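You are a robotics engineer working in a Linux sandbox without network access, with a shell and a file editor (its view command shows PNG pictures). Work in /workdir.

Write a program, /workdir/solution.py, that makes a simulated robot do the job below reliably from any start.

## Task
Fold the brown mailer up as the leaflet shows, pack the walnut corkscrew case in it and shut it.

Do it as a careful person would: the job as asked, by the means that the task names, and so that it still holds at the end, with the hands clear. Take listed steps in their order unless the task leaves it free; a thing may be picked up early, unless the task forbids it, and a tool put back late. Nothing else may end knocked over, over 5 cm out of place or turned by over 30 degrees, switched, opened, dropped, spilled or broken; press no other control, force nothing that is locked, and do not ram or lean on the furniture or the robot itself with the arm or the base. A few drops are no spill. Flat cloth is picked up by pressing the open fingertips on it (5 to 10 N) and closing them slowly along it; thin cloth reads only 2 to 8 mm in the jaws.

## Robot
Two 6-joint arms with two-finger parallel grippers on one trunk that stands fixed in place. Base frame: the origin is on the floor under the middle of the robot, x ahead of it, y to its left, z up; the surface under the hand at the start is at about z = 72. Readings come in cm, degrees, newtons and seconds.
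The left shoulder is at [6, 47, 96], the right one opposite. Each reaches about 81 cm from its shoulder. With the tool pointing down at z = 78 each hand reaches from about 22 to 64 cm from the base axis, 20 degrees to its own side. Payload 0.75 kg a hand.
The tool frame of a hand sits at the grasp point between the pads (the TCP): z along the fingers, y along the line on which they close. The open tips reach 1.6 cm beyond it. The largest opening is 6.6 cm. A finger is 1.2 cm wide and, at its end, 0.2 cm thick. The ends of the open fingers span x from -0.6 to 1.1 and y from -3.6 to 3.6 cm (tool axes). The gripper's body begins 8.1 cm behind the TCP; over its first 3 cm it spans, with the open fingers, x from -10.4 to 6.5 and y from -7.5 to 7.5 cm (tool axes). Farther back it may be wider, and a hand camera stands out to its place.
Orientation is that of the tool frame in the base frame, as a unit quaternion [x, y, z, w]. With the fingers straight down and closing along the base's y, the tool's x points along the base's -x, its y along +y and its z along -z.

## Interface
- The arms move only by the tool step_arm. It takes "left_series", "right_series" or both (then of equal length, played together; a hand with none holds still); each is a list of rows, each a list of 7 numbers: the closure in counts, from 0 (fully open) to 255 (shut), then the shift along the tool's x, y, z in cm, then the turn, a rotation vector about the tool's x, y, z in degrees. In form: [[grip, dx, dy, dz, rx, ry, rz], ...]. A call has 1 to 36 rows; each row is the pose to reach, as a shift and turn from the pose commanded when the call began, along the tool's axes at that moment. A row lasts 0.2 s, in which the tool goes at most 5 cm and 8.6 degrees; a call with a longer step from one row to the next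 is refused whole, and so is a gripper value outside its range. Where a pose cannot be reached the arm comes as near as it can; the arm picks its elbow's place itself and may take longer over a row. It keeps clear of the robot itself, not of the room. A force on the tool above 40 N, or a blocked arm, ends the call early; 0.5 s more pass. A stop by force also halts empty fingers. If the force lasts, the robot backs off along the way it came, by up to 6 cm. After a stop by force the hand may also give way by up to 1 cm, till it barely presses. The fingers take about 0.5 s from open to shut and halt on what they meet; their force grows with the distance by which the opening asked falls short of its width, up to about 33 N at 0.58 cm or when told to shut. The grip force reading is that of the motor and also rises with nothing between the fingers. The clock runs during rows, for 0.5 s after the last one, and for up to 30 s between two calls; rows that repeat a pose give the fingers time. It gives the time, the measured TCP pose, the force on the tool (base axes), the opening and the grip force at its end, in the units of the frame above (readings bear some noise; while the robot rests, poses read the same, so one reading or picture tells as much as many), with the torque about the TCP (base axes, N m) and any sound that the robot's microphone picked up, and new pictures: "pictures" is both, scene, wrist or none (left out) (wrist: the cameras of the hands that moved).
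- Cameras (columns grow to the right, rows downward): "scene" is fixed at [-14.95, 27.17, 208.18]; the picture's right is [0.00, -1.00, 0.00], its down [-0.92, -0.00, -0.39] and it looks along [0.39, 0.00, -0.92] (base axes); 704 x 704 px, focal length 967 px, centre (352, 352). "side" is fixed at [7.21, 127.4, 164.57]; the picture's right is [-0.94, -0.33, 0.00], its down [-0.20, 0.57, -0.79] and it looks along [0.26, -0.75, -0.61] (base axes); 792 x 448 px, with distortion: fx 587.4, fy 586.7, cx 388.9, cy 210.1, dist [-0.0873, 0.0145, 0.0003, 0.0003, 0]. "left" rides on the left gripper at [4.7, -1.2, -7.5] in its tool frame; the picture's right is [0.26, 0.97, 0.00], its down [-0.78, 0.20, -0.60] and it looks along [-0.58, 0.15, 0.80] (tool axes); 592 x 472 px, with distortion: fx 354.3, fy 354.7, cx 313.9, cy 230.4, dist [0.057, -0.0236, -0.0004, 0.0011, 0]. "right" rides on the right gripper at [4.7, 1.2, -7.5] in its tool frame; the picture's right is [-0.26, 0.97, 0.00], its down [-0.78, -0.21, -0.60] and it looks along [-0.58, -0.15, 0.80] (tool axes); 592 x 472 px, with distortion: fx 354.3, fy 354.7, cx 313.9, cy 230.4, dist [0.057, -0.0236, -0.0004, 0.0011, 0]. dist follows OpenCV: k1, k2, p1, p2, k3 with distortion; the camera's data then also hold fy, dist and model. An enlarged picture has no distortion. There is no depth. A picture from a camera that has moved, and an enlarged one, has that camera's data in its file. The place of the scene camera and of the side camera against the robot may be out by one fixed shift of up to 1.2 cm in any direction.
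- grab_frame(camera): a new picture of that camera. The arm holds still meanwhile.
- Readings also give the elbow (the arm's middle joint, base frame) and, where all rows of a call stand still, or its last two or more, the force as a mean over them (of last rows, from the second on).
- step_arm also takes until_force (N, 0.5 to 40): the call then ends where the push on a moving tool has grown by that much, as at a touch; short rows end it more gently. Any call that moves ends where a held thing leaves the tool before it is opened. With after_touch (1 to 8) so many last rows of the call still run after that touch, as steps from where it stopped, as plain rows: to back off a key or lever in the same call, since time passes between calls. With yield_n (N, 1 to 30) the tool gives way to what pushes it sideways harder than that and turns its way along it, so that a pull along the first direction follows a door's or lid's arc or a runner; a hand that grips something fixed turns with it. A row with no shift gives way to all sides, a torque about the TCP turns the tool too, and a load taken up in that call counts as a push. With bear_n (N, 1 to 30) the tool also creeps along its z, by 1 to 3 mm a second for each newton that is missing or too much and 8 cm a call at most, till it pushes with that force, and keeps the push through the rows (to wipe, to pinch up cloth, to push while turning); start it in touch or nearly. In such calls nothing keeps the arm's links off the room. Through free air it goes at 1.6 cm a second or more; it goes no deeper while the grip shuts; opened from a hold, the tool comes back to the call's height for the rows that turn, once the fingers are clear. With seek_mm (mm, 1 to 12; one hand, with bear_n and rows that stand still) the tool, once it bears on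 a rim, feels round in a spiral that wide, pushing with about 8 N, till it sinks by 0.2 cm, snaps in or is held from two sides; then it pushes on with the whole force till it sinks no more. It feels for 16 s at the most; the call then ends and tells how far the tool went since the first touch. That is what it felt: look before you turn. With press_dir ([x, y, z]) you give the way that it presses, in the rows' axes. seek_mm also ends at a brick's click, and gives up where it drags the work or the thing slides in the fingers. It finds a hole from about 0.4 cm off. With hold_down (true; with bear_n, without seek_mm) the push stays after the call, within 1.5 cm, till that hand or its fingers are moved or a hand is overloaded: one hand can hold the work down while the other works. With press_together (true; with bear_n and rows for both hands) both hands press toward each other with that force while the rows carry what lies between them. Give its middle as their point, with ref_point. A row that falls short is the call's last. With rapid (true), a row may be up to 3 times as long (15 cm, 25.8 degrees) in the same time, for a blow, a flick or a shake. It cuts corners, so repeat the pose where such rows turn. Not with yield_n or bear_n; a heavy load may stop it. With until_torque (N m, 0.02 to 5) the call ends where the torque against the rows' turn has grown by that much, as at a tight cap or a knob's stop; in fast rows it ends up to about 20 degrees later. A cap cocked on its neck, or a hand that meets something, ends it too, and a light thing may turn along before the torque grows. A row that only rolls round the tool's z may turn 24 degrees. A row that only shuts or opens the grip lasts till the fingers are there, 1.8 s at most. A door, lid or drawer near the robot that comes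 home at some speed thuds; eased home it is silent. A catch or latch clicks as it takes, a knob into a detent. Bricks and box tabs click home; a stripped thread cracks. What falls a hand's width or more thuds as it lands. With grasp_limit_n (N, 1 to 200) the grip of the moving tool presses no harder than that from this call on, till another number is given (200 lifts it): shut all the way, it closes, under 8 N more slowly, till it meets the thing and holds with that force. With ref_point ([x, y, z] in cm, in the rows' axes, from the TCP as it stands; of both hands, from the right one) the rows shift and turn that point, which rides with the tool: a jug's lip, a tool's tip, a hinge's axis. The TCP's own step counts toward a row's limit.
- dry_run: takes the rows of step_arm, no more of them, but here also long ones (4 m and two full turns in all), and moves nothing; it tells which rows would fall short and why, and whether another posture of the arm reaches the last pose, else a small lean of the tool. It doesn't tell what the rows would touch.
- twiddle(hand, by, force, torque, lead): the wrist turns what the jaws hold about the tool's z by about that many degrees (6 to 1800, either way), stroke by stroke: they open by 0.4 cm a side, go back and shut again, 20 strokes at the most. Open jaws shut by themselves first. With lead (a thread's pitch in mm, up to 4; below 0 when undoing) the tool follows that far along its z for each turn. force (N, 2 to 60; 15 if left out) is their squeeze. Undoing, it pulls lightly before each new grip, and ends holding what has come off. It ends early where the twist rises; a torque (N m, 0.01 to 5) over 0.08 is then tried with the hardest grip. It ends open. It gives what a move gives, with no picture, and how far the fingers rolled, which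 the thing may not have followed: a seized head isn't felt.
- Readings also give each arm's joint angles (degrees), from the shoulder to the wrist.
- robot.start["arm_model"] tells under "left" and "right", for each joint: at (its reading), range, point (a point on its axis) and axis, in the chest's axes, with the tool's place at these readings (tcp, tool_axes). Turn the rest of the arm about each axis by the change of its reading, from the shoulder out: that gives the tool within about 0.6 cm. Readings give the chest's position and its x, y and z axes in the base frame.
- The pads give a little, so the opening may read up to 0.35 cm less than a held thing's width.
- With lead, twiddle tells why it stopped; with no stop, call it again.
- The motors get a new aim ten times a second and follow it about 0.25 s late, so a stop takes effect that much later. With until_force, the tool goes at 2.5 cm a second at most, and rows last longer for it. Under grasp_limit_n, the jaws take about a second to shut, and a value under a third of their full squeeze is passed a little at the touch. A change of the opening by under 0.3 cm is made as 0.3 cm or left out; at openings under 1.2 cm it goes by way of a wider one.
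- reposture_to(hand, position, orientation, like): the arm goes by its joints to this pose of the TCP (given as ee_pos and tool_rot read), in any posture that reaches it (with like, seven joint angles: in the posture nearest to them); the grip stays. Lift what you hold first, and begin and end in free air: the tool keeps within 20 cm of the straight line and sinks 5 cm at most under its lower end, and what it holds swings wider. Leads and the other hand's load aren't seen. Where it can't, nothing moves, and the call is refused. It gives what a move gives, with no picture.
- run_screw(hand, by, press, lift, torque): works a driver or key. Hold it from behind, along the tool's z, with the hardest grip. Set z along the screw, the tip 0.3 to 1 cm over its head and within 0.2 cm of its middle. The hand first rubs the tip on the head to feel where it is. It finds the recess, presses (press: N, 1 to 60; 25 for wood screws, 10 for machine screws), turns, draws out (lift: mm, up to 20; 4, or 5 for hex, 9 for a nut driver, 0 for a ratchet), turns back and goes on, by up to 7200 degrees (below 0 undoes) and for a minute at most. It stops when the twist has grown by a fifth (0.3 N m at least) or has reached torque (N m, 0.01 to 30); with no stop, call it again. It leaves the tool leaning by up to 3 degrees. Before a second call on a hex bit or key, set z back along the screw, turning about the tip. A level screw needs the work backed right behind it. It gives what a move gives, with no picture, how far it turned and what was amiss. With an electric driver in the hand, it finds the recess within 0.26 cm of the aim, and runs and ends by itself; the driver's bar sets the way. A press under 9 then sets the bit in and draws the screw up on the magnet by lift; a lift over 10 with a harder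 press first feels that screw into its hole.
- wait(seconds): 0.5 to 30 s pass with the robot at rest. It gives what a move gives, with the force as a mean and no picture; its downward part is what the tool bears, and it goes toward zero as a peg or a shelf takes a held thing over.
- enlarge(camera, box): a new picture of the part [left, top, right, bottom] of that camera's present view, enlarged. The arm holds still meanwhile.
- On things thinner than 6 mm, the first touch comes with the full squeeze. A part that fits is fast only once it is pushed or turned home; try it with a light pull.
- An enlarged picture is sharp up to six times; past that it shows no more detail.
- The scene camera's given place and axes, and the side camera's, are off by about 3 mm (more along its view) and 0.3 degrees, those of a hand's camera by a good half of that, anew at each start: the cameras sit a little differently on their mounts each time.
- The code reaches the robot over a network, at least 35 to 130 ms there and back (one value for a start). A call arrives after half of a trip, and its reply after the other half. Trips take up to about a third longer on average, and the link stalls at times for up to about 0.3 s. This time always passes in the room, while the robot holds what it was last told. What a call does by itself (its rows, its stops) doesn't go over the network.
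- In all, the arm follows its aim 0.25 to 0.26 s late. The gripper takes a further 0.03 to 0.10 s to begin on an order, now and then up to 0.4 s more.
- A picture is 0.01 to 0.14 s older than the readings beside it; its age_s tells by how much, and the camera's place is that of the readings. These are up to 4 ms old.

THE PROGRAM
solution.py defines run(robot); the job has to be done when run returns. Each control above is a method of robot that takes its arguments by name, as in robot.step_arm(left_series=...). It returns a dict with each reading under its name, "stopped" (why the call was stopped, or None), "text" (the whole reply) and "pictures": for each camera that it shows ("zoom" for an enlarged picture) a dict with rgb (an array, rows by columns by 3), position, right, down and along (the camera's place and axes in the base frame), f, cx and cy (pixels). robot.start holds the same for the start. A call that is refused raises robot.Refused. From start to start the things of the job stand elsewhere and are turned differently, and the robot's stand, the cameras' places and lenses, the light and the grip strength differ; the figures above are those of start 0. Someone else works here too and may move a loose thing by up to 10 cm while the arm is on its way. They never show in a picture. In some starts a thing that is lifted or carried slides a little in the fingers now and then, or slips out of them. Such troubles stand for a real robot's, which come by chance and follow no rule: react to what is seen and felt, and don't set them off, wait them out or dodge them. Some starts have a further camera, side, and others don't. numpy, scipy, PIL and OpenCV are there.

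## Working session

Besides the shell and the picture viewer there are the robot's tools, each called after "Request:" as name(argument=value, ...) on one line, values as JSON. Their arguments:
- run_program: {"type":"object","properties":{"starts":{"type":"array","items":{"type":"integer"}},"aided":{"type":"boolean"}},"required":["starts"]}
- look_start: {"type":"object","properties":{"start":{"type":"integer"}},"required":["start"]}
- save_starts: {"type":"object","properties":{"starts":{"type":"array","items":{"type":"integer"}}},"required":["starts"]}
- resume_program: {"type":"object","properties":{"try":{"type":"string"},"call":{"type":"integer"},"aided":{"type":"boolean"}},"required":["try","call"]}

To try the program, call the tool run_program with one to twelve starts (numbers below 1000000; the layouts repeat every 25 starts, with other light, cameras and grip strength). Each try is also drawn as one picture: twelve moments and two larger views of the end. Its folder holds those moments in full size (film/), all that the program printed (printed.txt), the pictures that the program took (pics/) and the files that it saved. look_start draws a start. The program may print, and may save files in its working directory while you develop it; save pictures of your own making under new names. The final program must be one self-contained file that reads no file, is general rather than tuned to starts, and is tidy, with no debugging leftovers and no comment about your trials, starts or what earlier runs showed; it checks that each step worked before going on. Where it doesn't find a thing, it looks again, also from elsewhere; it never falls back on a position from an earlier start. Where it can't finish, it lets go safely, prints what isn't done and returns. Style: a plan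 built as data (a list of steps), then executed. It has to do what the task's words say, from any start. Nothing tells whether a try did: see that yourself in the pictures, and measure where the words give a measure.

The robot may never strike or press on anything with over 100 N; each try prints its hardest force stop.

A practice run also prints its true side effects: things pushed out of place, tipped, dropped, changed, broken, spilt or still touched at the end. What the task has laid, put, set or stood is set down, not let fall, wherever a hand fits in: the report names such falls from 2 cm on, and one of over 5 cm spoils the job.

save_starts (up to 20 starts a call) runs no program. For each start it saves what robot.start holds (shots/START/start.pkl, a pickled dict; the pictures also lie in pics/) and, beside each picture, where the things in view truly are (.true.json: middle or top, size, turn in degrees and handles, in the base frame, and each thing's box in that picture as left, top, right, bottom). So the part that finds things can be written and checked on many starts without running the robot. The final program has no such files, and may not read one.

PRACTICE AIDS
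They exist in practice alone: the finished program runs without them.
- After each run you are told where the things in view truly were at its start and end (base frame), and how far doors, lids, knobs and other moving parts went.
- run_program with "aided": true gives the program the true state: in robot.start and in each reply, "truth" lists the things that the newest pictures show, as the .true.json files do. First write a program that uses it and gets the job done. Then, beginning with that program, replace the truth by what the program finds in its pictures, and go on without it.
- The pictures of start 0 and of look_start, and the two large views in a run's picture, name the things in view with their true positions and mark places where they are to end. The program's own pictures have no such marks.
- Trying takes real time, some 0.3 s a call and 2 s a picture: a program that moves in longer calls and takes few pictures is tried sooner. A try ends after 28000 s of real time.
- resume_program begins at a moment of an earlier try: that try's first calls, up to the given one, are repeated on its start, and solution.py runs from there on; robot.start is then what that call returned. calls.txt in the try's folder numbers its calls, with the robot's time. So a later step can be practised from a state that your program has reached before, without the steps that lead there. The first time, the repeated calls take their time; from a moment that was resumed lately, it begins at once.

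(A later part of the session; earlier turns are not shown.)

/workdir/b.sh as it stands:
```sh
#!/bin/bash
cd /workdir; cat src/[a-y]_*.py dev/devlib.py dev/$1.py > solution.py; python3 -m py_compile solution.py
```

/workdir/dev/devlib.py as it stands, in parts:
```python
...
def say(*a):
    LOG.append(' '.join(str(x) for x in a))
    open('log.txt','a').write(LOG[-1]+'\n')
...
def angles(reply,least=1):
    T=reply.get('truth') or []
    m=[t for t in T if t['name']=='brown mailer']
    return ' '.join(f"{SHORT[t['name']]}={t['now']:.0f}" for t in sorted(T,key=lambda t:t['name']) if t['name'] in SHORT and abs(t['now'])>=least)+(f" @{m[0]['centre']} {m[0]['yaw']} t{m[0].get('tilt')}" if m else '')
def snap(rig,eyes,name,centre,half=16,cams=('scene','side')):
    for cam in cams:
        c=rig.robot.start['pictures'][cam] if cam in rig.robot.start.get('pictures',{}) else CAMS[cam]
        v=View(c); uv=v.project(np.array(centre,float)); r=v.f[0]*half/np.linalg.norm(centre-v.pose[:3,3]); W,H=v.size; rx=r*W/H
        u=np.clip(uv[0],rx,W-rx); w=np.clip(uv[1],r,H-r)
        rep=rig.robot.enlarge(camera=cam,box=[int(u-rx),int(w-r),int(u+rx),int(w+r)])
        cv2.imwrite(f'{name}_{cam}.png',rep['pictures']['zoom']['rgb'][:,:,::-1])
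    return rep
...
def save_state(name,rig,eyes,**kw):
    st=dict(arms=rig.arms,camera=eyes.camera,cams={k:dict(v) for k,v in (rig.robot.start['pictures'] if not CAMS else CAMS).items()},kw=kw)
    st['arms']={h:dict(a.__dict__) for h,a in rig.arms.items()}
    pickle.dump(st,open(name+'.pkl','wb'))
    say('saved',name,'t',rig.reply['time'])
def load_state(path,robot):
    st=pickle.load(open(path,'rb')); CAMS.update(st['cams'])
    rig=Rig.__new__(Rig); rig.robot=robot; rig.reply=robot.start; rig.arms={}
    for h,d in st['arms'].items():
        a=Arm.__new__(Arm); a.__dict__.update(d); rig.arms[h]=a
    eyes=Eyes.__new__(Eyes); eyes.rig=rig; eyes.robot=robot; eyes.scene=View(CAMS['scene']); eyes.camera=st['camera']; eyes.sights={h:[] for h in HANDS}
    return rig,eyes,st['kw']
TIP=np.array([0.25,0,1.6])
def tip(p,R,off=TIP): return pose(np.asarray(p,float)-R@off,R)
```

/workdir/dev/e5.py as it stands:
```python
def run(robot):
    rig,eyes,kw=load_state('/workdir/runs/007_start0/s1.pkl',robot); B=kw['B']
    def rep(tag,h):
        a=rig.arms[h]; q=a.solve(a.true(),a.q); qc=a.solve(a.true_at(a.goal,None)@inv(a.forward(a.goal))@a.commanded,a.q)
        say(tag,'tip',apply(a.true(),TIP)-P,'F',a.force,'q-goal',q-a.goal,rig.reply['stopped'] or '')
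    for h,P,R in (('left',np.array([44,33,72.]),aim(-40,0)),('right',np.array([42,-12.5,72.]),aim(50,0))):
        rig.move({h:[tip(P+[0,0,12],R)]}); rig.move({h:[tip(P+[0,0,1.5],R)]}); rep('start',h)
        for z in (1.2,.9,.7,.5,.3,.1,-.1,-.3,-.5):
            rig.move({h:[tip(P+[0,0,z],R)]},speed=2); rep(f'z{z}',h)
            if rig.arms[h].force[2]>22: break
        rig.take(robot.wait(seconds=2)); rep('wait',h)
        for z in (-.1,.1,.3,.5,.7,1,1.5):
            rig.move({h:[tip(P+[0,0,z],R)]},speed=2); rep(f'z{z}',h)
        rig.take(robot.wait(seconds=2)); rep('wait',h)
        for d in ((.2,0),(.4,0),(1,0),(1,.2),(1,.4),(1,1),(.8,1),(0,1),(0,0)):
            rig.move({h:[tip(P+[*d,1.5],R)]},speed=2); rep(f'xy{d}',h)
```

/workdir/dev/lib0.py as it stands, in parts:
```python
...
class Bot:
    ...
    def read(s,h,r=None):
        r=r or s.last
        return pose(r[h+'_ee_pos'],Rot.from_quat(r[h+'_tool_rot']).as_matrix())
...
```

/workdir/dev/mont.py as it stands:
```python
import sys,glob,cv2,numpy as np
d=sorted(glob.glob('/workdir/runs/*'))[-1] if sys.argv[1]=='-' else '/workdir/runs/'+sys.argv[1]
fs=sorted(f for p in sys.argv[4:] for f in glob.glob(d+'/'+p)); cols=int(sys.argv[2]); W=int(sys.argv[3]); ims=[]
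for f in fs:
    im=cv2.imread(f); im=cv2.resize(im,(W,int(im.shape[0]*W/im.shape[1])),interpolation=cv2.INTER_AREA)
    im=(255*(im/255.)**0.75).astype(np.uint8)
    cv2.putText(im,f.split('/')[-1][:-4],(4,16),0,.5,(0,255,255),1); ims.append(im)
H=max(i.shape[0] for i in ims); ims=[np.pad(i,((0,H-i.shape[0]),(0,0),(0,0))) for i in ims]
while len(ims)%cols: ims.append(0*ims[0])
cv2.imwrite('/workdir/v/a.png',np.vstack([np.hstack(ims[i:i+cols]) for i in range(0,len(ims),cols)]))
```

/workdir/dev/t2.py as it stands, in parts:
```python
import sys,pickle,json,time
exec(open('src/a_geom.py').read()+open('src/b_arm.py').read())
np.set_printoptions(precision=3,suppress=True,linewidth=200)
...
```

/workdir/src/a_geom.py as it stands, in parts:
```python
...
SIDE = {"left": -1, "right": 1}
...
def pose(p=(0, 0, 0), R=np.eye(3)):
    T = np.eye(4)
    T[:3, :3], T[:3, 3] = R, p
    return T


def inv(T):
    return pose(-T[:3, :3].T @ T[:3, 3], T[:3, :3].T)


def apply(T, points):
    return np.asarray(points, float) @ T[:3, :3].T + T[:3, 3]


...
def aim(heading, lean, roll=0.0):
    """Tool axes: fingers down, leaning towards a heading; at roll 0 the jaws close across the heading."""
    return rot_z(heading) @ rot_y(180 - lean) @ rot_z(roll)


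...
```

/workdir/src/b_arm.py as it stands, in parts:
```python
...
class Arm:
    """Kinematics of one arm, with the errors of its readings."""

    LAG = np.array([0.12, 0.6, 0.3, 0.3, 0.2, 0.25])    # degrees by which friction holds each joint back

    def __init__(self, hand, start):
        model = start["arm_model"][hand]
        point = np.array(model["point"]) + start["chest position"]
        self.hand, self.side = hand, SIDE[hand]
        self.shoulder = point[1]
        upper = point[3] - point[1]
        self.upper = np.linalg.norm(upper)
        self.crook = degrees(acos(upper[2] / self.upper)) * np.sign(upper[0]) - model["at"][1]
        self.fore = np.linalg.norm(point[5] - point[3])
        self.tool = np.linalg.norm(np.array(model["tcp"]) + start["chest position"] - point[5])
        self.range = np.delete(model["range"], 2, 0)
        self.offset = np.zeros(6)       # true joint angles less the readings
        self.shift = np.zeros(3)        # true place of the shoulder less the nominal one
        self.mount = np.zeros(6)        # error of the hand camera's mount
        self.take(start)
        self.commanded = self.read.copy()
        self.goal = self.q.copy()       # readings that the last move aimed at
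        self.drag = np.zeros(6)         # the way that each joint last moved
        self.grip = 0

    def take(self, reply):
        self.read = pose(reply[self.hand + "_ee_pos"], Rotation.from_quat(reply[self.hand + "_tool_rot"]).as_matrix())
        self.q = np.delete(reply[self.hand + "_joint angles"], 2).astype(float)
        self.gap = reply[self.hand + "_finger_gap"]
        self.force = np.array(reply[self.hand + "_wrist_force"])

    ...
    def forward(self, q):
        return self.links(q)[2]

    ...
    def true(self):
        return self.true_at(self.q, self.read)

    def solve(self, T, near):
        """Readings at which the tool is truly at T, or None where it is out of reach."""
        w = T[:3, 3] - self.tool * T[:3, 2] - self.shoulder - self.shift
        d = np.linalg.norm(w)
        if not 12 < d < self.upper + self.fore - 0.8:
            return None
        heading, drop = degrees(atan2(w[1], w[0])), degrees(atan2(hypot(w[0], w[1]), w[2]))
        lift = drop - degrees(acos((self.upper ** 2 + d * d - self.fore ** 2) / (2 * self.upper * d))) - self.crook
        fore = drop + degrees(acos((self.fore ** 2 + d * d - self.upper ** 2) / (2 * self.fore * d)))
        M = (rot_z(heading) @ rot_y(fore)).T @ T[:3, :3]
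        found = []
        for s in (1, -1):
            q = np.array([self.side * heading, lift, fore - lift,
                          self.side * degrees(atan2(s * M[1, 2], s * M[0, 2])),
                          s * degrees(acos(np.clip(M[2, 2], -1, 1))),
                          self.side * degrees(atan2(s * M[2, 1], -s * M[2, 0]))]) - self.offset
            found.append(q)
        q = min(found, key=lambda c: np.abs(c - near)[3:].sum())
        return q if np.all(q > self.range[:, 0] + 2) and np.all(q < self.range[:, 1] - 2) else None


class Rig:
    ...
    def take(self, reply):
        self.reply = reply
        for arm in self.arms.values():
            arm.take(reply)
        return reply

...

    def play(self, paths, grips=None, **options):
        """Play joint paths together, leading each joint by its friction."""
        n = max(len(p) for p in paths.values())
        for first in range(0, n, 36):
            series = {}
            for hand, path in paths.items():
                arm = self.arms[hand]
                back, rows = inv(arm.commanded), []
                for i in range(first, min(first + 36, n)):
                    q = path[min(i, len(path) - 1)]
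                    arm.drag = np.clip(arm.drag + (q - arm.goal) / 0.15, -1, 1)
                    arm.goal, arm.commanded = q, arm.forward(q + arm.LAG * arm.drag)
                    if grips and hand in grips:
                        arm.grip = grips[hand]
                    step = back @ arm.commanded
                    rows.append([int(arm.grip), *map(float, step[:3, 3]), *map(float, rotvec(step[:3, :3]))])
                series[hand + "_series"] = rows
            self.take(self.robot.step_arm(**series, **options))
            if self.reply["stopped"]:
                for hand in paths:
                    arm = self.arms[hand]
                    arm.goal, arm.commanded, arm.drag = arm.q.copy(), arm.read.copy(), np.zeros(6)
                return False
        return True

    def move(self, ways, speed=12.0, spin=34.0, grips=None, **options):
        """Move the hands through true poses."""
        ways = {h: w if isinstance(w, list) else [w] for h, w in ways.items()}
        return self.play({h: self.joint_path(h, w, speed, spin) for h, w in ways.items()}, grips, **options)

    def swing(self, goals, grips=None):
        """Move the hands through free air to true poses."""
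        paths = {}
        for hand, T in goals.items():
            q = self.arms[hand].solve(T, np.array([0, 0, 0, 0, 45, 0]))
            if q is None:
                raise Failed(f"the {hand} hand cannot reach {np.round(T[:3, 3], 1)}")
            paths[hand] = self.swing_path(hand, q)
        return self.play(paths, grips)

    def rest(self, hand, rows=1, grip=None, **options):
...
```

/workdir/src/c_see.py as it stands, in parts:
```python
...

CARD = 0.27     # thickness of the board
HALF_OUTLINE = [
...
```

```bash
cd /workdir; python3 - <<'E'
s=open('src/b_arm.py').read()
s=s.replace("""    LAG = np.array([0.12, 0.6, 0.3, 0.3, 0.2, 0.25])    # degrees by which friction holds each joint back

""","")
s=s.replace("""        self.drag = np.zeros(6)         # the way that each joint last moved
""","""        self.drag = np.zeros(6)         # the way that each joint last moved
        self.lag = np.array([0.15, 0.75, 0.3, 0.35, 0.3, 0.3])      # degrees by which friction holds each joint back
        self.sag = np.array([0, 0.25, -0.1, 0, 0.1, 0])             # degrees by which each rests off its command
""")
s=s.replace("arm.forward(q + arm.LAG * arm.drag)","arm.forward(q + arm.lag * arm.drag - arm.sag)")
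s=s.replace("""    def solve(self, T, near):""","""    def learn(self):
        \"\"\"Put the miss at the end of a move through free air down to friction and sag.\"\"\"
        q = self.solve(self.true(), self.q)
        if q is not None and abs(self.q[4]) > 12:
            miss = np.clip(q - self.goal, -0.8, 0.8)
            self.sag = self.sag + 0.4 * miss
            self.lag = np.clip(self.lag - 0.3 * miss * self.drag, 0.05, 1.3)

    def solve(self, T, near):""")
s=s.replace("def play(self, paths, grips=None, **options):","def play(self, paths, grips=None, free=False, **options):")
s=s.replace("""                return False
        return True
""","""                return False
        for hand in paths if free else ():
            self.arms[hand].learn()
        return True
""")
s=s.replace("return self.play(paths, grips)\n","return self.play(paths, grips, free=True)\n")
open('src/b_arm.py','w').write(s)
s=open('dev/devlib.py').read()
s=s.replace("a=Arm.__new__(Arm); a.__dict__.update(d)","a=Arm.__new__(Arm); a.lag=np.array([0.15, 0.75, 0.3, 0.35, 0.3, 0.3]); a.sag=np.array([0, 0.25, -0.1, 0, 0.1, 0]); a.__dict__.update(d)")
open('dev/devlib.py','w').write(s)
E
cat > dev/e4.py <<'E'
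def run(robot):
    rig,eyes,kw=load_state('/workdir/runs/007_start0/s1.pkl',robot); B=kw['B']
    rig.arms['left'].shift[2]-=.27; rig.arms['right'].shift[2]-=.19
    off=TIP
    def rep(tag,h='left',pic=False):
        a=rig.arms[h]; T=inv(B)@a.true()
        say(tag,'tip',apply(T,off),'F',B[:3,:3].T@a.force,angles(rig.reply),rig.reply['stopped'] or '')
    RH=aim(165,12)
    rig.move({'right':[B@tip([5.5,0,3],RH)],'left':[B@tip([-20.5,2.5,4],aim(0,20,-90))]},grips={'right':0},free=True)
    rig.move({'right':[B@tip([5.5,0,.8],RH)]},speed=5,free=True); rep('over','right')
    rig.move({'right':[B@tip([5.5,0,-.3],RH)]},speed=3); rep('hold','right')
    R=aim(0,20,-90)
    rig.move({'left':[B@tip([-19.8,2.5,.7],R)]},speed=5,pictures='scene',free=True); rep('over')
    rig.move({'left':[B@tip([-19.8,2.5,-.1],R)]},speed=3); rep('down')
    for x in (-19.3,-18.9,-18.6):
        rig.move({'left':[B@tip([x,2.5,-.05],R)]},speed=2); rep('push')
    def arc(r,a): return B@tip([-8.84-r*cos(radians(a)),2.5,r*sin(radians(a))],R)
    for r,a in ((9.7,2),(9.7,4),(9.6,7),(9.0,10)):
        rig.move({'left':[arc(r,a)]},speed=2); rep('lift')
    if 'lo=' not in angles(rig.reply):
        off=np.array([.25,-3.4,1.6]); R=aim(0,45,-90); say(R[:,1])
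        if R[2,1]<0: off[1]*=-1
        rig.move({'left':[B@tip([-20,2.5,4],R,off),B@tip([-20,2.5,.7],R,off)]},grips={'left':0},free=True); rep('over')
        rig.move({'left':[B@tip([-20,2.5,-.1],R,off)]},speed=3); rep('down')
        for x in (-19.3,-18.9,-18.6,-18.2):
            rig.move({'left':[B@tip([x,2.5,-.05],R,off)]},speed=2); rep('push')
        for x,z in ((-18.2,.3),(-18,.6),(-17.5,1)):
            rig.move({'left':[B@tip([x,2.5,z],R,off)]},speed=2); rep('lift')
        snap(rig,eyes,'b',apply(B,[-15,0,2]),8,('side',))
        return
    rig.move({'left':[arc(6,12),arc(4.2,20)]},speed=4); rep('in')
    for a in (45,70,90,110,130):
        rig.move({'left':[arc(4.2,x) for x in np.linspace(20,a,6)]},speed=5); rep(f'to{a}')
        if a in (90,130): snap(rig,eyes,f'c{a}',apply(B,[-8,0,4]),12,('side',))
        rig.move({'left':[arc(4.2,x) for x in np.linspace(a,15,6)]},speed=8); rep('  back')
    rig.take(robot.wait(seconds=5)); rep('wait5')
    rig.take(robot.wait(seconds=20)); rep('wait25')
    save_state('s2',rig,eyes,B=B)
E
./b.sh e4
```

```text
(no output)
```

Request:
resume_program(try="007_start0", call=30, aided=true)

```text
start 0: the program ran to its end; ended at 62 s after 22 calls; force stops 0; side effects: mailer is still touched; mailer left inner is still touched; picture: runs/010_start0/film.png
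truly, at the start (base frame, cm): brown mailer middle [32.6, 7.8, 72.1], turned -92.0 degrees; walnut corkscrew case middle [53.3, -6.8, 73.4], turned 40.0 degrees; brown mailer inside top [33.0, 7.8, 72.3], turned -92.0 degrees; brown mailer right back ear middle [39.7, -3.1, 72.1], turned to 0.0 degrees (shut 90.0, open 0.0); brown mailer right inner wall middle [32.1, -8.8, 72.1], turned to 0.0 degrees (shut 90.0, open 0.0); brown mailer right wall top middle [32.1, -6.1, 72.1], turned to 0.0 degrees (shut 90.0, open 0.0); brown mailer right outer wall middle [32.2, -3.4, 72.1], turned to -0.0 degrees (shut 90.0, open 0.0); brown mailer right lid wing middle [47.4, -2.1, 72.1], turned to 0.0 degrees (shut 90.0, open 0.0); brown mailer right front ear middle [24.9, -2.6, 72.1], turned to -0.0 degrees (shut 90.0, open 0.0); brown mailer back wall middle [40.2, 7.6, 72.1], turned to -0.0 degrees (shut 90.0, open 0.0); brown mailer lid middle [47.6, 7.3, 72.1], turned to -0.0 degrees (shut 90.0, open 0.0); brown mailer left back ear middle [40.4, 18.3, 72.1], turned to 0.0 degrees (shut 90.0, open 0.0); brown mailer left outer wall middle [33.0, 19.1, 72.1], turned to -0.0 degrees (shut 90.0, open 0.0); brown mailer left wall top middle [33.1, 21.8, 72.1], turned to -0.0 degrees (shut 90.0, open 0.0); brown mailer left inner wall middle [33.2, 24.5, 72.1], turned to 0.0 degrees (shut 90.0, open 0.0); brown mailer tuck flap middle [54.6, 7.0, 72.1], turned to 0.0 degrees (shut 90.0, open 0.0)
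truly, at the end (base frame, cm): brown mailer middle [33.0, 8.1, 72.1], turned -93.0 degrees; walnut corkscrew case middle [53.3, -6.8, 73.4], turned 40.0 degrees; brown mailer inside top [33.4, 8.0, 72.3], turned -93.0 degrees; brown mailer left inner wall middle [33.8, 24.7, 72.7], turned to 1.8 degrees (shut 90.0, open 0.0); brown mailer left wall top middle [33.6, 22.0, 72.4], turned to 2.1 degrees (shut 90.0, open 0.0); brown mailer right outer wall middle [32.4, -3.2, 72.2], turned to 0.1 degrees (shut 90.0, open 0.0); brown mailer left outer wall middle [33.5, 19.3, 72.2], turned to 2.3 degrees (shut 90.0, open 0.0); brown mailer right wall top middle [32.3, -5.9, 72.2], turned to -0.0 degrees (shut 90.0, open 0.0); brown mailer left back ear middle [40.9, 18.4, 72.2], turned to 0.0 degrees (shut 90.0, open 0.0); brown mailer right back ear middle [39.9, -3.0, 72.2], turned to 0.0 degrees (shut 90.0, open 0.0); brown mailer right front ear middle [25.0, -2.3, 72.2], turned to 0.0 degrees (shut 90.0, open 0.0); brown mailer front wall middle [25.5, 8.4, 72.2], turned to 0.1 degrees (shut 90.0, open 0.0); brown mailer back wall middle [40.5, 7.7, 72.1], turned to 0.0 degrees (shut 90.0, open 0.0); brown mailer right inner wall middle [32.2, -8.6, 72.2], turned to -0.0 degrees (shut 90.0, open 0.0); brown mailer left front ear middle [26.1, 19.1, 72.2], turned to -0.0 degrees (shut 90.0, open 0.0); brown mailer left lid wing middle [48.5, 16.7, 72.2], turned to 0.0 degrees (shut 90.0, open 0.0)
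truly, parts that move: brown mailer right back ear turns from 90 (shut) to 0 (open) degrees: 0 at the start, 0 to 0 on the way, 0 at the end; brown mailer right inner wall turns from 90 (shut) to 0 (open) degrees: 0 at the start, 0 to 0 on the way, -0 at the end; brown mailer right wall top turns from 90 (shut) to 0 (open) degrees: 0 at the start, 0 to 0 on the way, -0 at the end; brown mailer right outer wall turns from 90 (shut) to 0 (open) degrees: -0 at the start, -0 to 0.1 on the way, 0.1 at the end; brown mailer right lid wing turns from 90 (shut) to 0 (open) degrees: 0 at the start, 0 to 0 on the way, 0 at the end; brown mailer right front ear turns from 90 (shut) to 0 (open) degrees: -0 at the start, -0 to -0 on the way, 0 at the end; brown mailer back wall turns from 90 (shut) to 0 (open) degrees: -0 at the start, -0 to -0 on the way, 0 at the end; brown mailer lid turns from 90 (shut) to 0 (open) degrees: -0 at the start, -0 to -0 on the way, -0 at the end
```

```bash
cd /workdir; d=$(ls -d runs/* | tail -1); echo $d; cat $d/log.txt| tr -s ' '; tail -1 $d/calls.txt; python3 dev/mont.py - 2 600 '*_side.png'
```

```text
runs/010_start0
over tip [5.42 0.15 0.87] F [11.44 -5.54 5. ] @[32.6, 7.8, 72.1] -92.0 t0 
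hold tip [5.09 0.29 0.35] F [13.51 -7.25 11.4 ] @[32.8, 8.1, 72.1] -92.0 t0 
over tip [-19.76 2.53 0.7 ] F [-2.9 -5.02 5.8 ] @[32.8, 8.1, 72.1] -92.0 t0 
down tip [-19.79 2.5 0.02] F [-4.93 -6.81 12.6 ] @[32.8, 8.1, 72.1] -92.0 t0 
push tip [-19.79 2.51 0.01] F [-10.53 -9.14 16.9 ] @[32.8, 8.1, 72.1] -92.0 t0 
push tip [-19.79 2.53 0. ] F [-13.31 -9.85 18.9 ] @[32.8, 8.1, 72.1] -92.0 t0 
push tip [-19.79 2.53 0. ] F [-14.89 -12.82 20. ] @[32.8, 8.1, 72.1] -92.0 t0 
lift tip [-19.04 2.64 0.33] F [-1.72 0.43 -7.9 ] @[32.8, 8.1, 72.1] -92.0 t0 
lift tip [-18.38 2.62 0.91] F [ 1.4 4.86 -8. ] @[32.8, 8.1, 72.1] -92.0 t0 
lift tip [-18.31 2.6 1.36] F [ 1.83 1.68 -8.7 ] @[32.8, 8.1, 72.1] -92.0 t0 
lift tip [-17.65 2.48 1.75] F [ 0.13 -0.7 -7.9 ] @[32.8, 8.2, 72.1] -92.0 t0 
[-0.71 0. -0.71]
over tip [-20.03 2.33 0.7 ] F [-0.85 -6.04 5.7 ] @[32.8, 8.2, 72.1] -92.0 t0 
down tip [-19.97 2.48 0.05] F [-3.55 -8.55 12.6 ] @[32.8, 8.2, 72.1] -92.0 t0 
push tip [-19.92 2.6 0.06] F [-11.99 -10.3 16.3 ] @[32.8, 8.2, 72.1] -92.0 t0 
push tip [-19.91 2.62 0.05] F [-14.48 -10.5 19. ] @[32.8, 8.2, 72.1] -92.0 t0 
push tip [-19.93 2.62 0.05] F [-17.78 -13.14 22.5 ] @[32.8, 8.2, 72.1] -92.0 t0 
push tip [-19.85 2.64 0.05] F [-22.53 -16.74 26.4 ] @[32.8, 8.2, 72.1] -92.0 t0 
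lift tip [-19.13 2.83 0.13] F [-6.84 0.82 -8.3 ] @[32.9, 8.1, 72.1] -92.0 t0 
lift tip [-19.09 2.9 0.39] F [-8.04 0.87 -8.6 ] lo=2 @[32.9, 8.1, 72.1] -92.0 t0 
lift tip [-19.02 3.07 0.76] F [-10.06 -1.11 -7.7 ] li=2 lo=2 lt=2 @[33.0, 8.1, 72.1] -93.0 t0 
52 62.1 s enlarge
```

```bash
cd /workdir; cat > dev/e4.py <<'E'
def run(robot):
    rig,eyes,kw=load_state('/workdir/runs/007_start0/s1.pkl',robot); B=kw['B']
    rig.arms['left'].shift[2]-=.27; rig.arms['right'].shift[2]-=.19
    off=TIP
    def rep(tag,h='left',pic=False):
        a=rig.arms[h]; T=inv(B)@a.true()
        say(tag,'tip',apply(T,off),'F',B[:3,:3].T@a.force,angles(rig.reply),rig.reply['stopped'] or '')
    RH=aim(165,12)
    rig.move({'right':[B@tip([5.5,0,3],RH)],'left':[B@tip([-20.5,2.5,4],aim(0,20,-90))]},grips={'right':0},free=True)
    rig.move({'right':[B@tip([5.5,0,.8],RH)]},speed=5,free=True); p0=rig.arms['right'].true()[:3,3]
    rig.move({'right':[B@tip([5.5,0,-.3],RH)]},speed=3,pictures='scene'); rep('hold','right')
    B=pose((rig.arms['right'].true()[:3,3]-p0)*[1,1,0])@B
    off=np.array([.25,3.35,1.6]); R=aim(0,50,-90)
    for name,hx,ex,y in (('ear',-8.48,-13.28,7.1),('side',-8.84,-18.97,2.5)):
        L=hx-ex
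        def arc(r,a): return B@tip([hx-r*cos(radians(a)),y,r*sin(radians(a))],R,off)
        def at(x,z): return B@tip([x,y,z],R,off)
        rig.move({'left':[at(ex-.6,4),at(ex-.6,.6)]},grips={'left':0},free=True); rep('over')
        rig.move({'left':[at(ex-.6,-.05)]},speed=3); rep('down')
        rig.move({'left':[at(ex+.2,.05),at(ex+.5,.2)]},speed=2); rep('push')
        a0=0
        for a in (10,20,30):
            rig.move({'left':[arc(L-.5,a)]},speed=3); rep(f'lift{a}')
        snap(rig,eyes,name,apply(B,[ex,y,2]),6,('side',))
        rig.move({'left':[arc(L+1.2,30)]},speed=3); rep('off')
        rig.take(robot.wait(seconds=2)); rep('wait')
        if name=='ear':
            rig.move({'left':[at(ex-1,.3),at(ex+1.5,.5)]},speed=4,grips={'left':0}); rep('in')
            rig.move({'left':[arc(3.3,20)]},speed=4); 
            for a in (45,70,90,110,130):
                rig.move({'left':[arc(3.3,x) for x in np.linspace(20,a,6)]},speed=5); rep(f'to{a}')
                if a in (90,): snap(rig,eyes,f'c{a}',apply(B,[-8,7,3]),8,('side',))
                rig.move({'left':[arc(3.3,x) for x in np.linspace(a,15,6)]},speed=8); rep('  back')
            rig.take(robot.wait(seconds=5)); rep('wait5')
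            rig.take(robot.wait(seconds=20)); rep('wait25')
            rig.move({'left':[at(ex-3,3)]})
    save_state('s2',rig,eyes,B=B)
E
./b.sh e4
```

```text
(no output)
```

Request:
resume_program(try="007_start0", call=30, aided=true)

```text
start 0: the program ran to its end; ended at 118 s after 37 calls; force stops 0; side effects: mailer is still touched; picture: runs/011_start0/film.png
truly, at the start (base frame, cm): brown mailer middle [32.6, 7.8, 72.1], turned -92.0 degrees; walnut corkscrew case middle [53.3, -6.8, 73.4], turned 40.0 degrees; brown mailer inside top [33.0, 7.8, 72.3], turned -92.0 degrees; brown mailer right back ear middle [39.7, -3.1, 72.1], turned to 0.0 degrees (shut 90.0, open 0.0); brown mailer right inner wall middle [32.1, -8.8, 72.1], turned to 0.0 degrees (shut 90.0, open 0.0); brown mailer right wall top middle [32.1, -6.1, 72.1], turned to 0.0 degrees (shut 90.0, open 0.0); brown mailer right outer wall middle [32.2, -3.4, 72.1], turned to -0.0 degrees (shut 90.0, open 0.0); brown mailer right lid wing middle [47.4, -2.1, 72.1], turned to 0.0 degrees (shut 90.0, open 0.0); brown mailer right front ear middle [24.9, -2.6, 72.1], turned to -0.0 degrees (shut 90.0, open 0.0); brown mailer back wall middle [40.2, 7.6, 72.1], turned to -0.0 degrees (shut 90.0, open 0.0); brown mailer lid middle [47.6, 7.3, 72.1], turned to -0.0 degrees (shut 90.0, open 0.0); brown mailer left back ear middle [40.4, 18.3, 72.1], turned to 0.0 degrees (shut 90.0, open 0.0); brown mailer left outer wall middle [33.0, 19.1, 72.1], turned to -0.0 degrees (shut 90.0, open 0.0); brown mailer left wall top middle [33.1, 21.8, 72.1], turned to -0.0 degrees (shut 90.0, open 0.0); brown mailer left inner wall middle [33.2, 24.5, 72.1], turned to 0.0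 degrees (shut 90.0, open 0.0); brown mailer tuck flap middle [54.6, 7.0, 72.1], turned to 0.0 degrees (shut 90.0, open 0.0)
truly, at the end (base frame, cm): brown mailer middle [33.1, 8.2, 72.1], turned -94.0 degrees; walnut corkscrew case middle [53.3, -6.8, 73.4], turned 40.0 degrees; brown mailer inside top [33.5, 8.2, 72.3], turned -94.0 degrees; brown mailer right outer wall middle [32.3, -3.0, 72.2], turned to 0.0 degrees (shut 90.0, open 0.0); brown mailer right wall top middle [32.1, -5.7, 72.2], turned to -0.0 degrees (shut 90.0, open 0.0); brown mailer right back ear middle [39.8, -2.9, 72.2], turned to 0.0 degrees (shut 90.0, open 0.0); brown mailer right front ear middle [25.0, -2.0, 72.2], turned to 0.0 degrees (shut 90.0, open 0.0); brown mailer back wall middle [40.6, 7.7, 72.2], turned to 0.0 degrees (shut 90.0, open 0.0); brown mailer front wall middle [25.6, 8.7, 72.2], turned to 0.1 degrees (shut 90.0, open 0.0); brown mailer left inner wall middle [34.1, 24.8, 72.2], turned to 0.0 degrees (shut 90.0, open 0.0); brown mailer left wall top middle [34.0, 22.2, 72.2], turned to -0.0 degrees (shut 90.0, open 0.0); brown mailer right inner wall middle [32.0, -8.4, 72.2], turned to -0.0 degrees (shut 90.0, open 0.0); brown mailer left outer wall middle [33.8, 19.4, 72.2], turned to 0.0 degrees (shut 90.0, open 0.0); brown mailer left back ear middle [41.2, 18.4, 72.2], turned to 1.1 degrees (shut 90.0, open 0.0); brown mailer left front ear middle [26.4, 19.4, 72.2], turned to -0.0 degrees (shut 90.0, open 0.0); brown mailer right lid wing middle [47.5, -2.2, 72.2], turned to 0.0 degrees (shut 90.0, open 0.0)
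truly, parts that move: brown mailer right back ear turns from 90 (shut) to 0 (open) degrees: 0 at the start, 0 to 0 on the way, 0 at the end; brown mailer right inner wall turns from 90 (shut) to 0 (open) degrees: 0 at the start, 0 to 0 on the way, -0 at the end; brown mailer right wall top turns from 90 (shut) to 0 (open) degrees: 0 at the start, 0 to 0 on the way, -0 at the end; brown mailer right outer wall turns from 90 (shut) to 0 (open) degrees: -0 at the start, -0 to -0 on the way, 0 at the end; brown mailer right lid wing turns from 90 (shut) to 0 (open) degrees: 0 at the start, 0 to 0 on the way, 0 at the end; brown mailer right front ear turns from 90 (shut) to 0 (open) degrees: -0 at the start, -0 to -0 on the way, 0 at the end; brown mailer back wall turns from 90 (shut) to 0 (open) degrees: -0 at the start, -0 to -0 on the way, 0 at the end; brown mailer lid turns from 90 (shut) to 0 (open) degrees: -0 at the start, -0 to -0 on the way, -0 at the end
```

```bash
cd /workdir; d=$(ls -d runs/* | tail -1); echo $d; cat $d/log.txt| tr -s ' '; tail -1 $d/calls.txt; python3 dev/mont.py - 3 500 '*_side.png'
```

```text
runs/011_start0
hold tip [5.18 0.32 0.35] F [10.01 -4.89 11.5 ] @[32.7, 8.1, 72.1] -92.0 t0 
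over tip [-13.85 7.07 0.55] F [-2.26 -5.8 6. ] @[32.7, 8.1, 72.1] -92.0 t0 
down tip [-13.89 7.07 0.09] F [ -4.28 -10.28 11.4 ] @[32.7, 8.1, 72.1] -92.0 t0 
push tip [-13.11 7.22 0.15] F [-2.52 -1.91 -2.7 ] @[32.8, 8.1, 72.1] -92.0 t0 
lift10 tip [-12.65 7.14 0.75] F [ 1.62 6.77 -9. ] @[32.8, 8.1, 72.1] -92.0 t0 
lift20 tip [-12.53 7.2 1.51] F [ 1.85 8.68 -8.8 ] @[32.8, 8.1, 72.1] -92.0 t0 
lift30 tip [-12.26 7.2 2.12] F [ 1.59 7.67 -9.1 ] @[32.8, 8.2, 72.1] -92.0 t0 
off tip [-13.68 7.06 3.04] F [ 3.33 9.04 -8.8 ] @[32.8, 8.2, 72.1] -92.0 t0 
wait tip [-13.69 7.03 3.07] F [ 2.57 8.01 -9. ] @[32.8, 8.2, 72.1] -92.0 t0 
in tip [-12.85 7.65 0.33] F [-8.04 -6.54 6.2 ] @[32.9, 8.1, 72.1] -93.0 t0 
to45 tip [-10.92 6.99 2.19] F [-0.81 0.17 -7.9 ] lbe=1 @[33.0, 8.1, 72.1] -94.0 t0 
 back tip [-11.59 7.03 0.81] F [-2.09 -5.19 5.9 ] lbe=1 @[33.0, 8.1, 72.1] -94.0 t0 
to70 tip [-9.65 6.99 2.96] F [-0.56 -1.02 -8.1 ] lbe=1 @[33.0, 8.1, 72.1] -94.0 t0 
 back tip [-11.46 7.17 0.9 ] F [0.17 0.71 3.2 ] lbe=1 @[33.0, 8.1, 72.1] -94.0 t0 
to90 tip [-8.45 7.06 3.28] F [-2.34 -3.9 -1.6 ] lbe=1 @[33.0, 8.1, 72.1] -94.0 t0 
 back tip [-11.48 7.16 0.88] F [0.18 0.41 5.1 ] lbe=1 @[33.0, 8.2, 72.1] -94.0 t0 
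to110 tip [-7.42 6.94 2.9 ] F [-4.61 -7.1 5. ] lbe=1 @[33.0, 8.2, 72.1] -94.0 t0 
 back tip [-11.52 7.18 0.73] F [ 0.32 -0.39 3.7 ] lbe=1 @[33.0, 8.2, 72.1] -94.0 t0 
to130 tip [-6.38 6.87 2.36] F [-3.73 -6.56 5.8 ] lbe=1 @[33.0, 8.2, 72.1] -94.0 t0 
 back tip [-11.57 7.22 0.91] F [1.34 1.56 2.7 ] lbe=1 @[33.0, 8.2, 72.1] -94.0 t0 
wait5 tip [-11.61 7.11 0.83] F [0.07 0.7 3.9 ] lbe=1 @[33.0, 8.2, 72.1] -94.0 t0 
wait25 tip [-11.64 7.01 0.68] F [-0.56 -1.02 2.6 ] lbe=1 @[33.0, 8.2, 72.1] -94.0 t0 
over tip [-19.43 2.52 0.65] F [-1.89 -5.08 5.8 ] lbe=1 @[33.0, 8.2, 72.1] -94.0 t0 
down tip [-19.54 2.45 0.11] F [-2.93 -6.73 10.3 ] lbe=1 @[33.0, 8.2, 72.1] -94.0 t0 
push tip [-18.87 2.71 0.19] F [-4.54 0.91 -8.7 ] lbe=1 @[33.0, 8.2, 72.1] -94.0 t0 
lift10 tip [-18.16 2.6 1.83] F [ 1.73 6.58 -9.6 ] lbe=1 @[33.1, 8.2, 72.1] -94.0 t0 
lift20 tip [-17.82 2.54 3.54] F [ 0.3 7.42 -9.4 ] lbe=1 @[33.1, 8.2, 72.1] -94.0 t0 
lift30 tip [-17.07 2.28 4.87] F [ 0.8 2.43 -8.1 ] lbe=1 @[33.1, 8.2, 72.1] -94.0 t0 
off tip [-18.59 2.69 5.89] F [ 2.08 7.89 -8.6 ] lbe=1 @[33.1, 8.2, 72.1] -94.0 t0 
wait tip [-18.6 2.62 5.91] F [ 1.82 6.98 -7. ] lbe=1 @[33.1, 8.2, 72.1] -94.0 t0 
saved s2 t 117.6
67 117.6 s wait
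```

View /workdir/v/a.png

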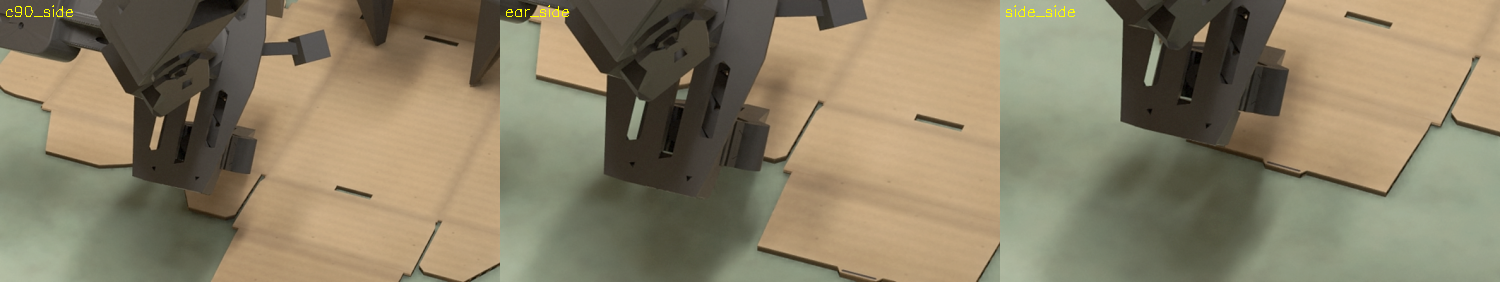

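```bash
cd /workdir; sed -i 's/^CARD = 0.27/CARD = 0.3/' src/c_see.py; cat >> dev/devlib.py <<'E'
def wsnap(rig,h,name,off,half=70):
    """enlarged wrist picture round a tool point"""
    sg=-SIDE[h]
    right=np.array([.26*sg,.97,0]); down=np.array([-.78,.2*sg,-.6]); along=np.array([-.58,.15*sg,.8]); d=np.array(off)-[4.7,-1.2*sg,-7.5]
    u=354*(d@right)/(d@along)+314; v=354*(d@down)/(d@along)+230
    u=np.clip(u,half*1.25,592-half*1.25); v=np.clip(v,half,472-half)
    r=rig.robot.enlarge(camera=h,box=[int(u-half*1.25),int(v-half),int(u+half*1.25),int(v+half)])
    cv2.imwrite(f'{name}_w.png',r['pictures']['zoom']['rgb'][:,:,::-1]); return r
E
cat > dev/e4.py <<'E'
def run(robot):
    rig,eyes,kw=load_state('/workdir/runs/007_start0/s1.pkl',robot); B=kw['B']
    rig.arms['left'].shift[2]-=.27; rig.arms['right'].shift[2]-=.19
    off=TIP; n=[0]
    def rep(tag,h='left',pic=False):
        a=rig.arms[h]; T=inv(B)@a.true()
        say(tag,'tip',apply(T,off),'F',B[:3,:3].T@a.force,angles(rig.reply),rig.reply['stopped'] or '')
        if pic: n[0]+=1; wsnap(rig,h,f'{n[0]:02d}{tag}',off)
    RH=aim(165,12)
    rig.move({'right':[B@tip([5.5,0,3],RH)],'left':[B@tip([-20.5,2.5,4],aim(0,20,-90))]},grips={'right':0},free=True)
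    rig.move({'right':[B@tip([5.5,0,.8],RH)]},speed=5,free=True); p0=rig.arms['right'].true()[:3,3]
    rig.move({'right':[B@tip([5.5,0,-.5],RH)]},speed=3,pictures='scene'); rep('hold','right')
    B=pose((rig.arms['right'].true()[:3,3]-p0)*[1,1,0])@B
    off=np.array([.25,3.35,1.6]); R=aim(0,50,-90)
    for name,hx,ex,y in (('ear',-8.48,-13.28,7.1),('side',-8.84,-18.97,2.5)):
        L=hx-ex
        def arc(r,a): return B@tip([hx-r*cos(radians(a)),y,r*sin(radians(a))],R,off)
        def at(x,z): return B@tip([x,y,z],R,off)
        rig.move({'left':[at(ex-.6,4),at(ex-.6,.6)]},grips={'left':0},free=True); rep('over')
        rig.move({'left':[at(ex-.6,-.05)]},speed=3); rep('down',pic=True)
        rig.move({'left':[at(ex+.6,.05)]},speed=2); rep('push',pic=True)
        rig.move({'left':[at(ex+.9,.3)]},speed=2); rep('push',pic=True)
        for a in (10,20,30):
            rig.move({'left':[arc(L-.9,a)]},speed=2); rep(f'lift{a}',pic=True)
        rig.move({'left':[arc(L+1.2,30)]},speed=3); rep('off')
    save_state('s2',rig,eyes,B=B)
E
./b.sh e4
```

```text
(no output)
```

Request:
resume_program(try="007_start0", call=30, aided=true)

```text
start 0: the program ran to its end; ended at 66 s after 31 calls; force stops 0; side effects: mailer is still touched; picture: runs/012_start0/film.png
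truly, at the start (base frame, cm): brown mailer middle [32.6, 7.8, 72.1], turned -92.0 degrees; walnut corkscrew case middle [53.3, -6.8, 73.4], turned 40.0 degrees; brown mailer inside top [33.0, 7.8, 72.3], turned -92.0 degrees; brown mailer right back ear middle [39.7, -3.1, 72.1], turned to 0.0 degrees (shut 90.0, open 0.0); brown mailer right inner wall middle [32.1, -8.8, 72.1], turned to 0.0 degrees (shut 90.0, open 0.0); brown mailer right wall top middle [32.1, -6.1, 72.1], turned to 0.0 degrees (shut 90.0, open 0.0); brown mailer right outer wall middle [32.2, -3.4, 72.1], turned to -0.0 degrees (shut 90.0, open 0.0); brown mailer right lid wing middle [47.4, -2.1, 72.1], turned to 0.0 degrees (shut 90.0, open 0.0); brown mailer right front ear middle [24.9, -2.6, 72.1], turned to -0.0 degrees (shut 90.0, open 0.0); brown mailer back wall middle [40.2, 7.6, 72.1], turned to -0.0 degrees (shut 90.0, open 0.0); brown mailer lid middle [47.6, 7.3, 72.1], turned to -0.0 degrees (shut 90.0, open 0.0); brown mailer left back ear middle [40.4, 18.3, 72.1], turned to 0.0 degrees (shut 90.0, open 0.0); brown mailer left outer wall middle [33.0, 19.1, 72.1], turned to -0.0 degrees (shut 90.0, open 0.0); brown mailer left wall top middle [33.1, 21.8, 72.1], turned to -0.0 degrees (shut 90.0, open 0.0); brown mailer left inner wall middle [33.2, 24.5, 72.1], turned to 0.0 degrees (shut 90.0, open 0.0); brown mailer tuck flap middle [54.6, 7.0, 72.1], turned to 0.0 degrees (shut 90.0, open 0.0)
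truly, at the end (base frame, cm): brown mailer middle [32.9, 8.2, 72.1], turned -92.0 degrees; walnut corkscrew case middle [53.3, -6.8, 73.4], turned 40.0 degrees; brown mailer inside top [33.3, 8.2, 72.3], turned -92.0 degrees; brown mailer right outer wall middle [32.4, -3.0, 72.2], turned to 0.0 degrees (shut 90.0, open 0.0); brown mailer right wall top middle [32.3, -5.7, 72.2], turned to -0.0 degrees (shut 90.0, open 0.0); brown mailer right front ear middle [25.1, -2.1, 72.2], turned to 0.0 degrees (shut 90.0, open 0.0); brown mailer right back ear middle [39.9, -2.8, 72.2], turned to 0.0 degrees (shut 90.0, open 0.0); brown mailer front wall middle [25.4, 8.6, 72.2], turned to 0.1 degrees (shut 90.0, open 0.0); brown mailer back wall middle [40.5, 7.9, 72.2], turned to 0.0 degrees (shut 90.0, open 0.0); brown mailer left inner wall middle [33.6, 24.9, 72.2], turned to -0.5 degrees (shut 90.0, open 0.0); brown mailer left wall top middle [33.5, 22.2, 72.2], turned to -0.6 degrees (shut 90.0, open 0.0); brown mailer right inner wall middle [32.2, -8.4, 72.2], turned to -0.0 degrees (shut 90.0, open 0.0); brown mailer left outer wall middle [33.4, 19.5, 72.2], turned to 0.6 degrees (shut 90.0, open 0.0); brown mailer left back ear middle [40.8, 18.6, 72.2], turned to 0.0 degrees (shut 90.0, open 0.0); brown mailer left front ear middle [26.0, 19.2, 72.2], turned to -0.0 degrees (shut 90.0, open 0.0); brown mailer right lid wing middle [47.6, -1.8, 72.2], turned to 0.0 degrees (shut 90.0, open 0.0)
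truly, parts that move: brown mailer right back ear turns from 90 (shut) to 0 (open) degrees: 0 at the start, 0 to 0 on the way, 0 at the end; brown mailer right inner wall turns from 90 (shut) to 0 (open) degrees: 0 at the start, 0 to 0 on the way, -0 at the end; brown mailer right wall top turns from 90 (shut) to 0 (open) degrees: 0 at the start, 0 to 0 on the way, -0 at the end; brown mailer right outer wall turns from 90 (shut) to 0 (open) degrees: -0 at the start, -0 to -0 on the way, 0 at the end; brown mailer right lid wing turns from 90 (shut) to 0 (open) degrees: 0 at the start, 0 to 0 on the way, 0 at the end; brown mailer right front ear turns from 90 (shut) to 0 (open) degrees: -0 at the start, -0 to -0 on the way, 0 at the end; brown mailer back wall turns from 90 (shut) to 0 (open) degrees: -0 at the start, -0 to -0 on the way, 0 at the end; brown mailer lid turns from 90 (shut) to 0 (open) degrees: -0 at the start, -0 to -0 on the way, -0 at the end
```

```bash
cd /workdir; d=$(ls -d runs/* | tail -1); echo $d; cat $d/log.txt| tr -s ' '; tail -1 $d/calls.txt; python3 dev/mont.py - 4 370 '*_w.png'
```

```text
runs/012_start0
hold tip [5.12 0.27 0.35] F [12.6 -6.99 14. ] @[32.7, 8.1, 72.1] -92.0 t0 
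over tip [-13.88 6.98 0.51] F [-2.36 -5.9 6. ] @[32.8, 8.1, 72.1] -92.0 t0 
down tip [-13.87 7.09 0.09] F [-3.83 -9.06 11. ] @[32.8, 8.1, 72.1] -92.0 t0 
push tip [-13.7 7.34 0.08] F [-11.99 -10.3 14.1 ] @[32.8, 8.1, 72.1] -92.0 t0 
push tip [-13.09 7.5 0.3 ] F [-3.73 0.75 -8.3 ] @[32.8, 8.2, 72.1] -92.0 t0 
lift10 tip [-13.07 7.58 0.55] F [ -1.79 4.63 -10. ] lbe=3 @[32.9, 8.2, 72.1] -93.0 t0 
lift20 tip [-12.92 7.55 1.27] F [ 0.59 5.23 -9.7 ] @[32.9, 8.2, 72.1] -93.0 t0 
lift30 tip [-11.88 6.89 1.8 ] F [ 1.61 4.77 -8.4 ] @[32.9, 8.2, 72.1] -93.0 t0 
off tip [-13.59 7.19 3.02] F [ 3.16 8.34 -8.9 ] @[32.9, 8.2, 72.1] -93.0 t0 
over tip [-19.36 2.36 0.73] F [-0.94 -6.24 5.6 ] @[32.9, 8.2, 72.1] -93.0 t0 
down tip [-19.48 2.53 0.09] F [-2.37 -8. 12.8 ] @[32.9, 8.2, 72.1] -93.0 t0 
push tip [-18.88 2.94 0.14] F [-7.22 -4.5 4.2 ] @[32.9, 8.2, 72.1] -93.0 t0 
push tip [-18.88 3.3 0.33] F [-6.99 4.52 -8.8 ] @[32.9, 8.2, 72.1] -93.0 t0 
lift10 tip [-18.68 3.31 1.77] F [-3.31 7.37 -9. ] li=5 lo=4 lt=5 @[32.9, 8.2, 72.1] -93.0 t0 
lift20 tip [-18.18 3.26 3.34] F [-4.13 8.04 -8.1 ] li=10 lo=8 lt=11 @[32.9, 8.2, 72.1] -93.0 t0 
lift30 tip [-16.64 2.49 4.73] F [ 2.14 3.89 -8. ] @[32.9, 8.2, 72.1] -92.0 t0 
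off tip [-18.67 2.6 5.76] F [ 1.91 7.08 -8.9 ] @[32.9, 8.2, 72.1] -92.0 t0 
saved s2 t 66.2
61 66.2 s step_arm
```

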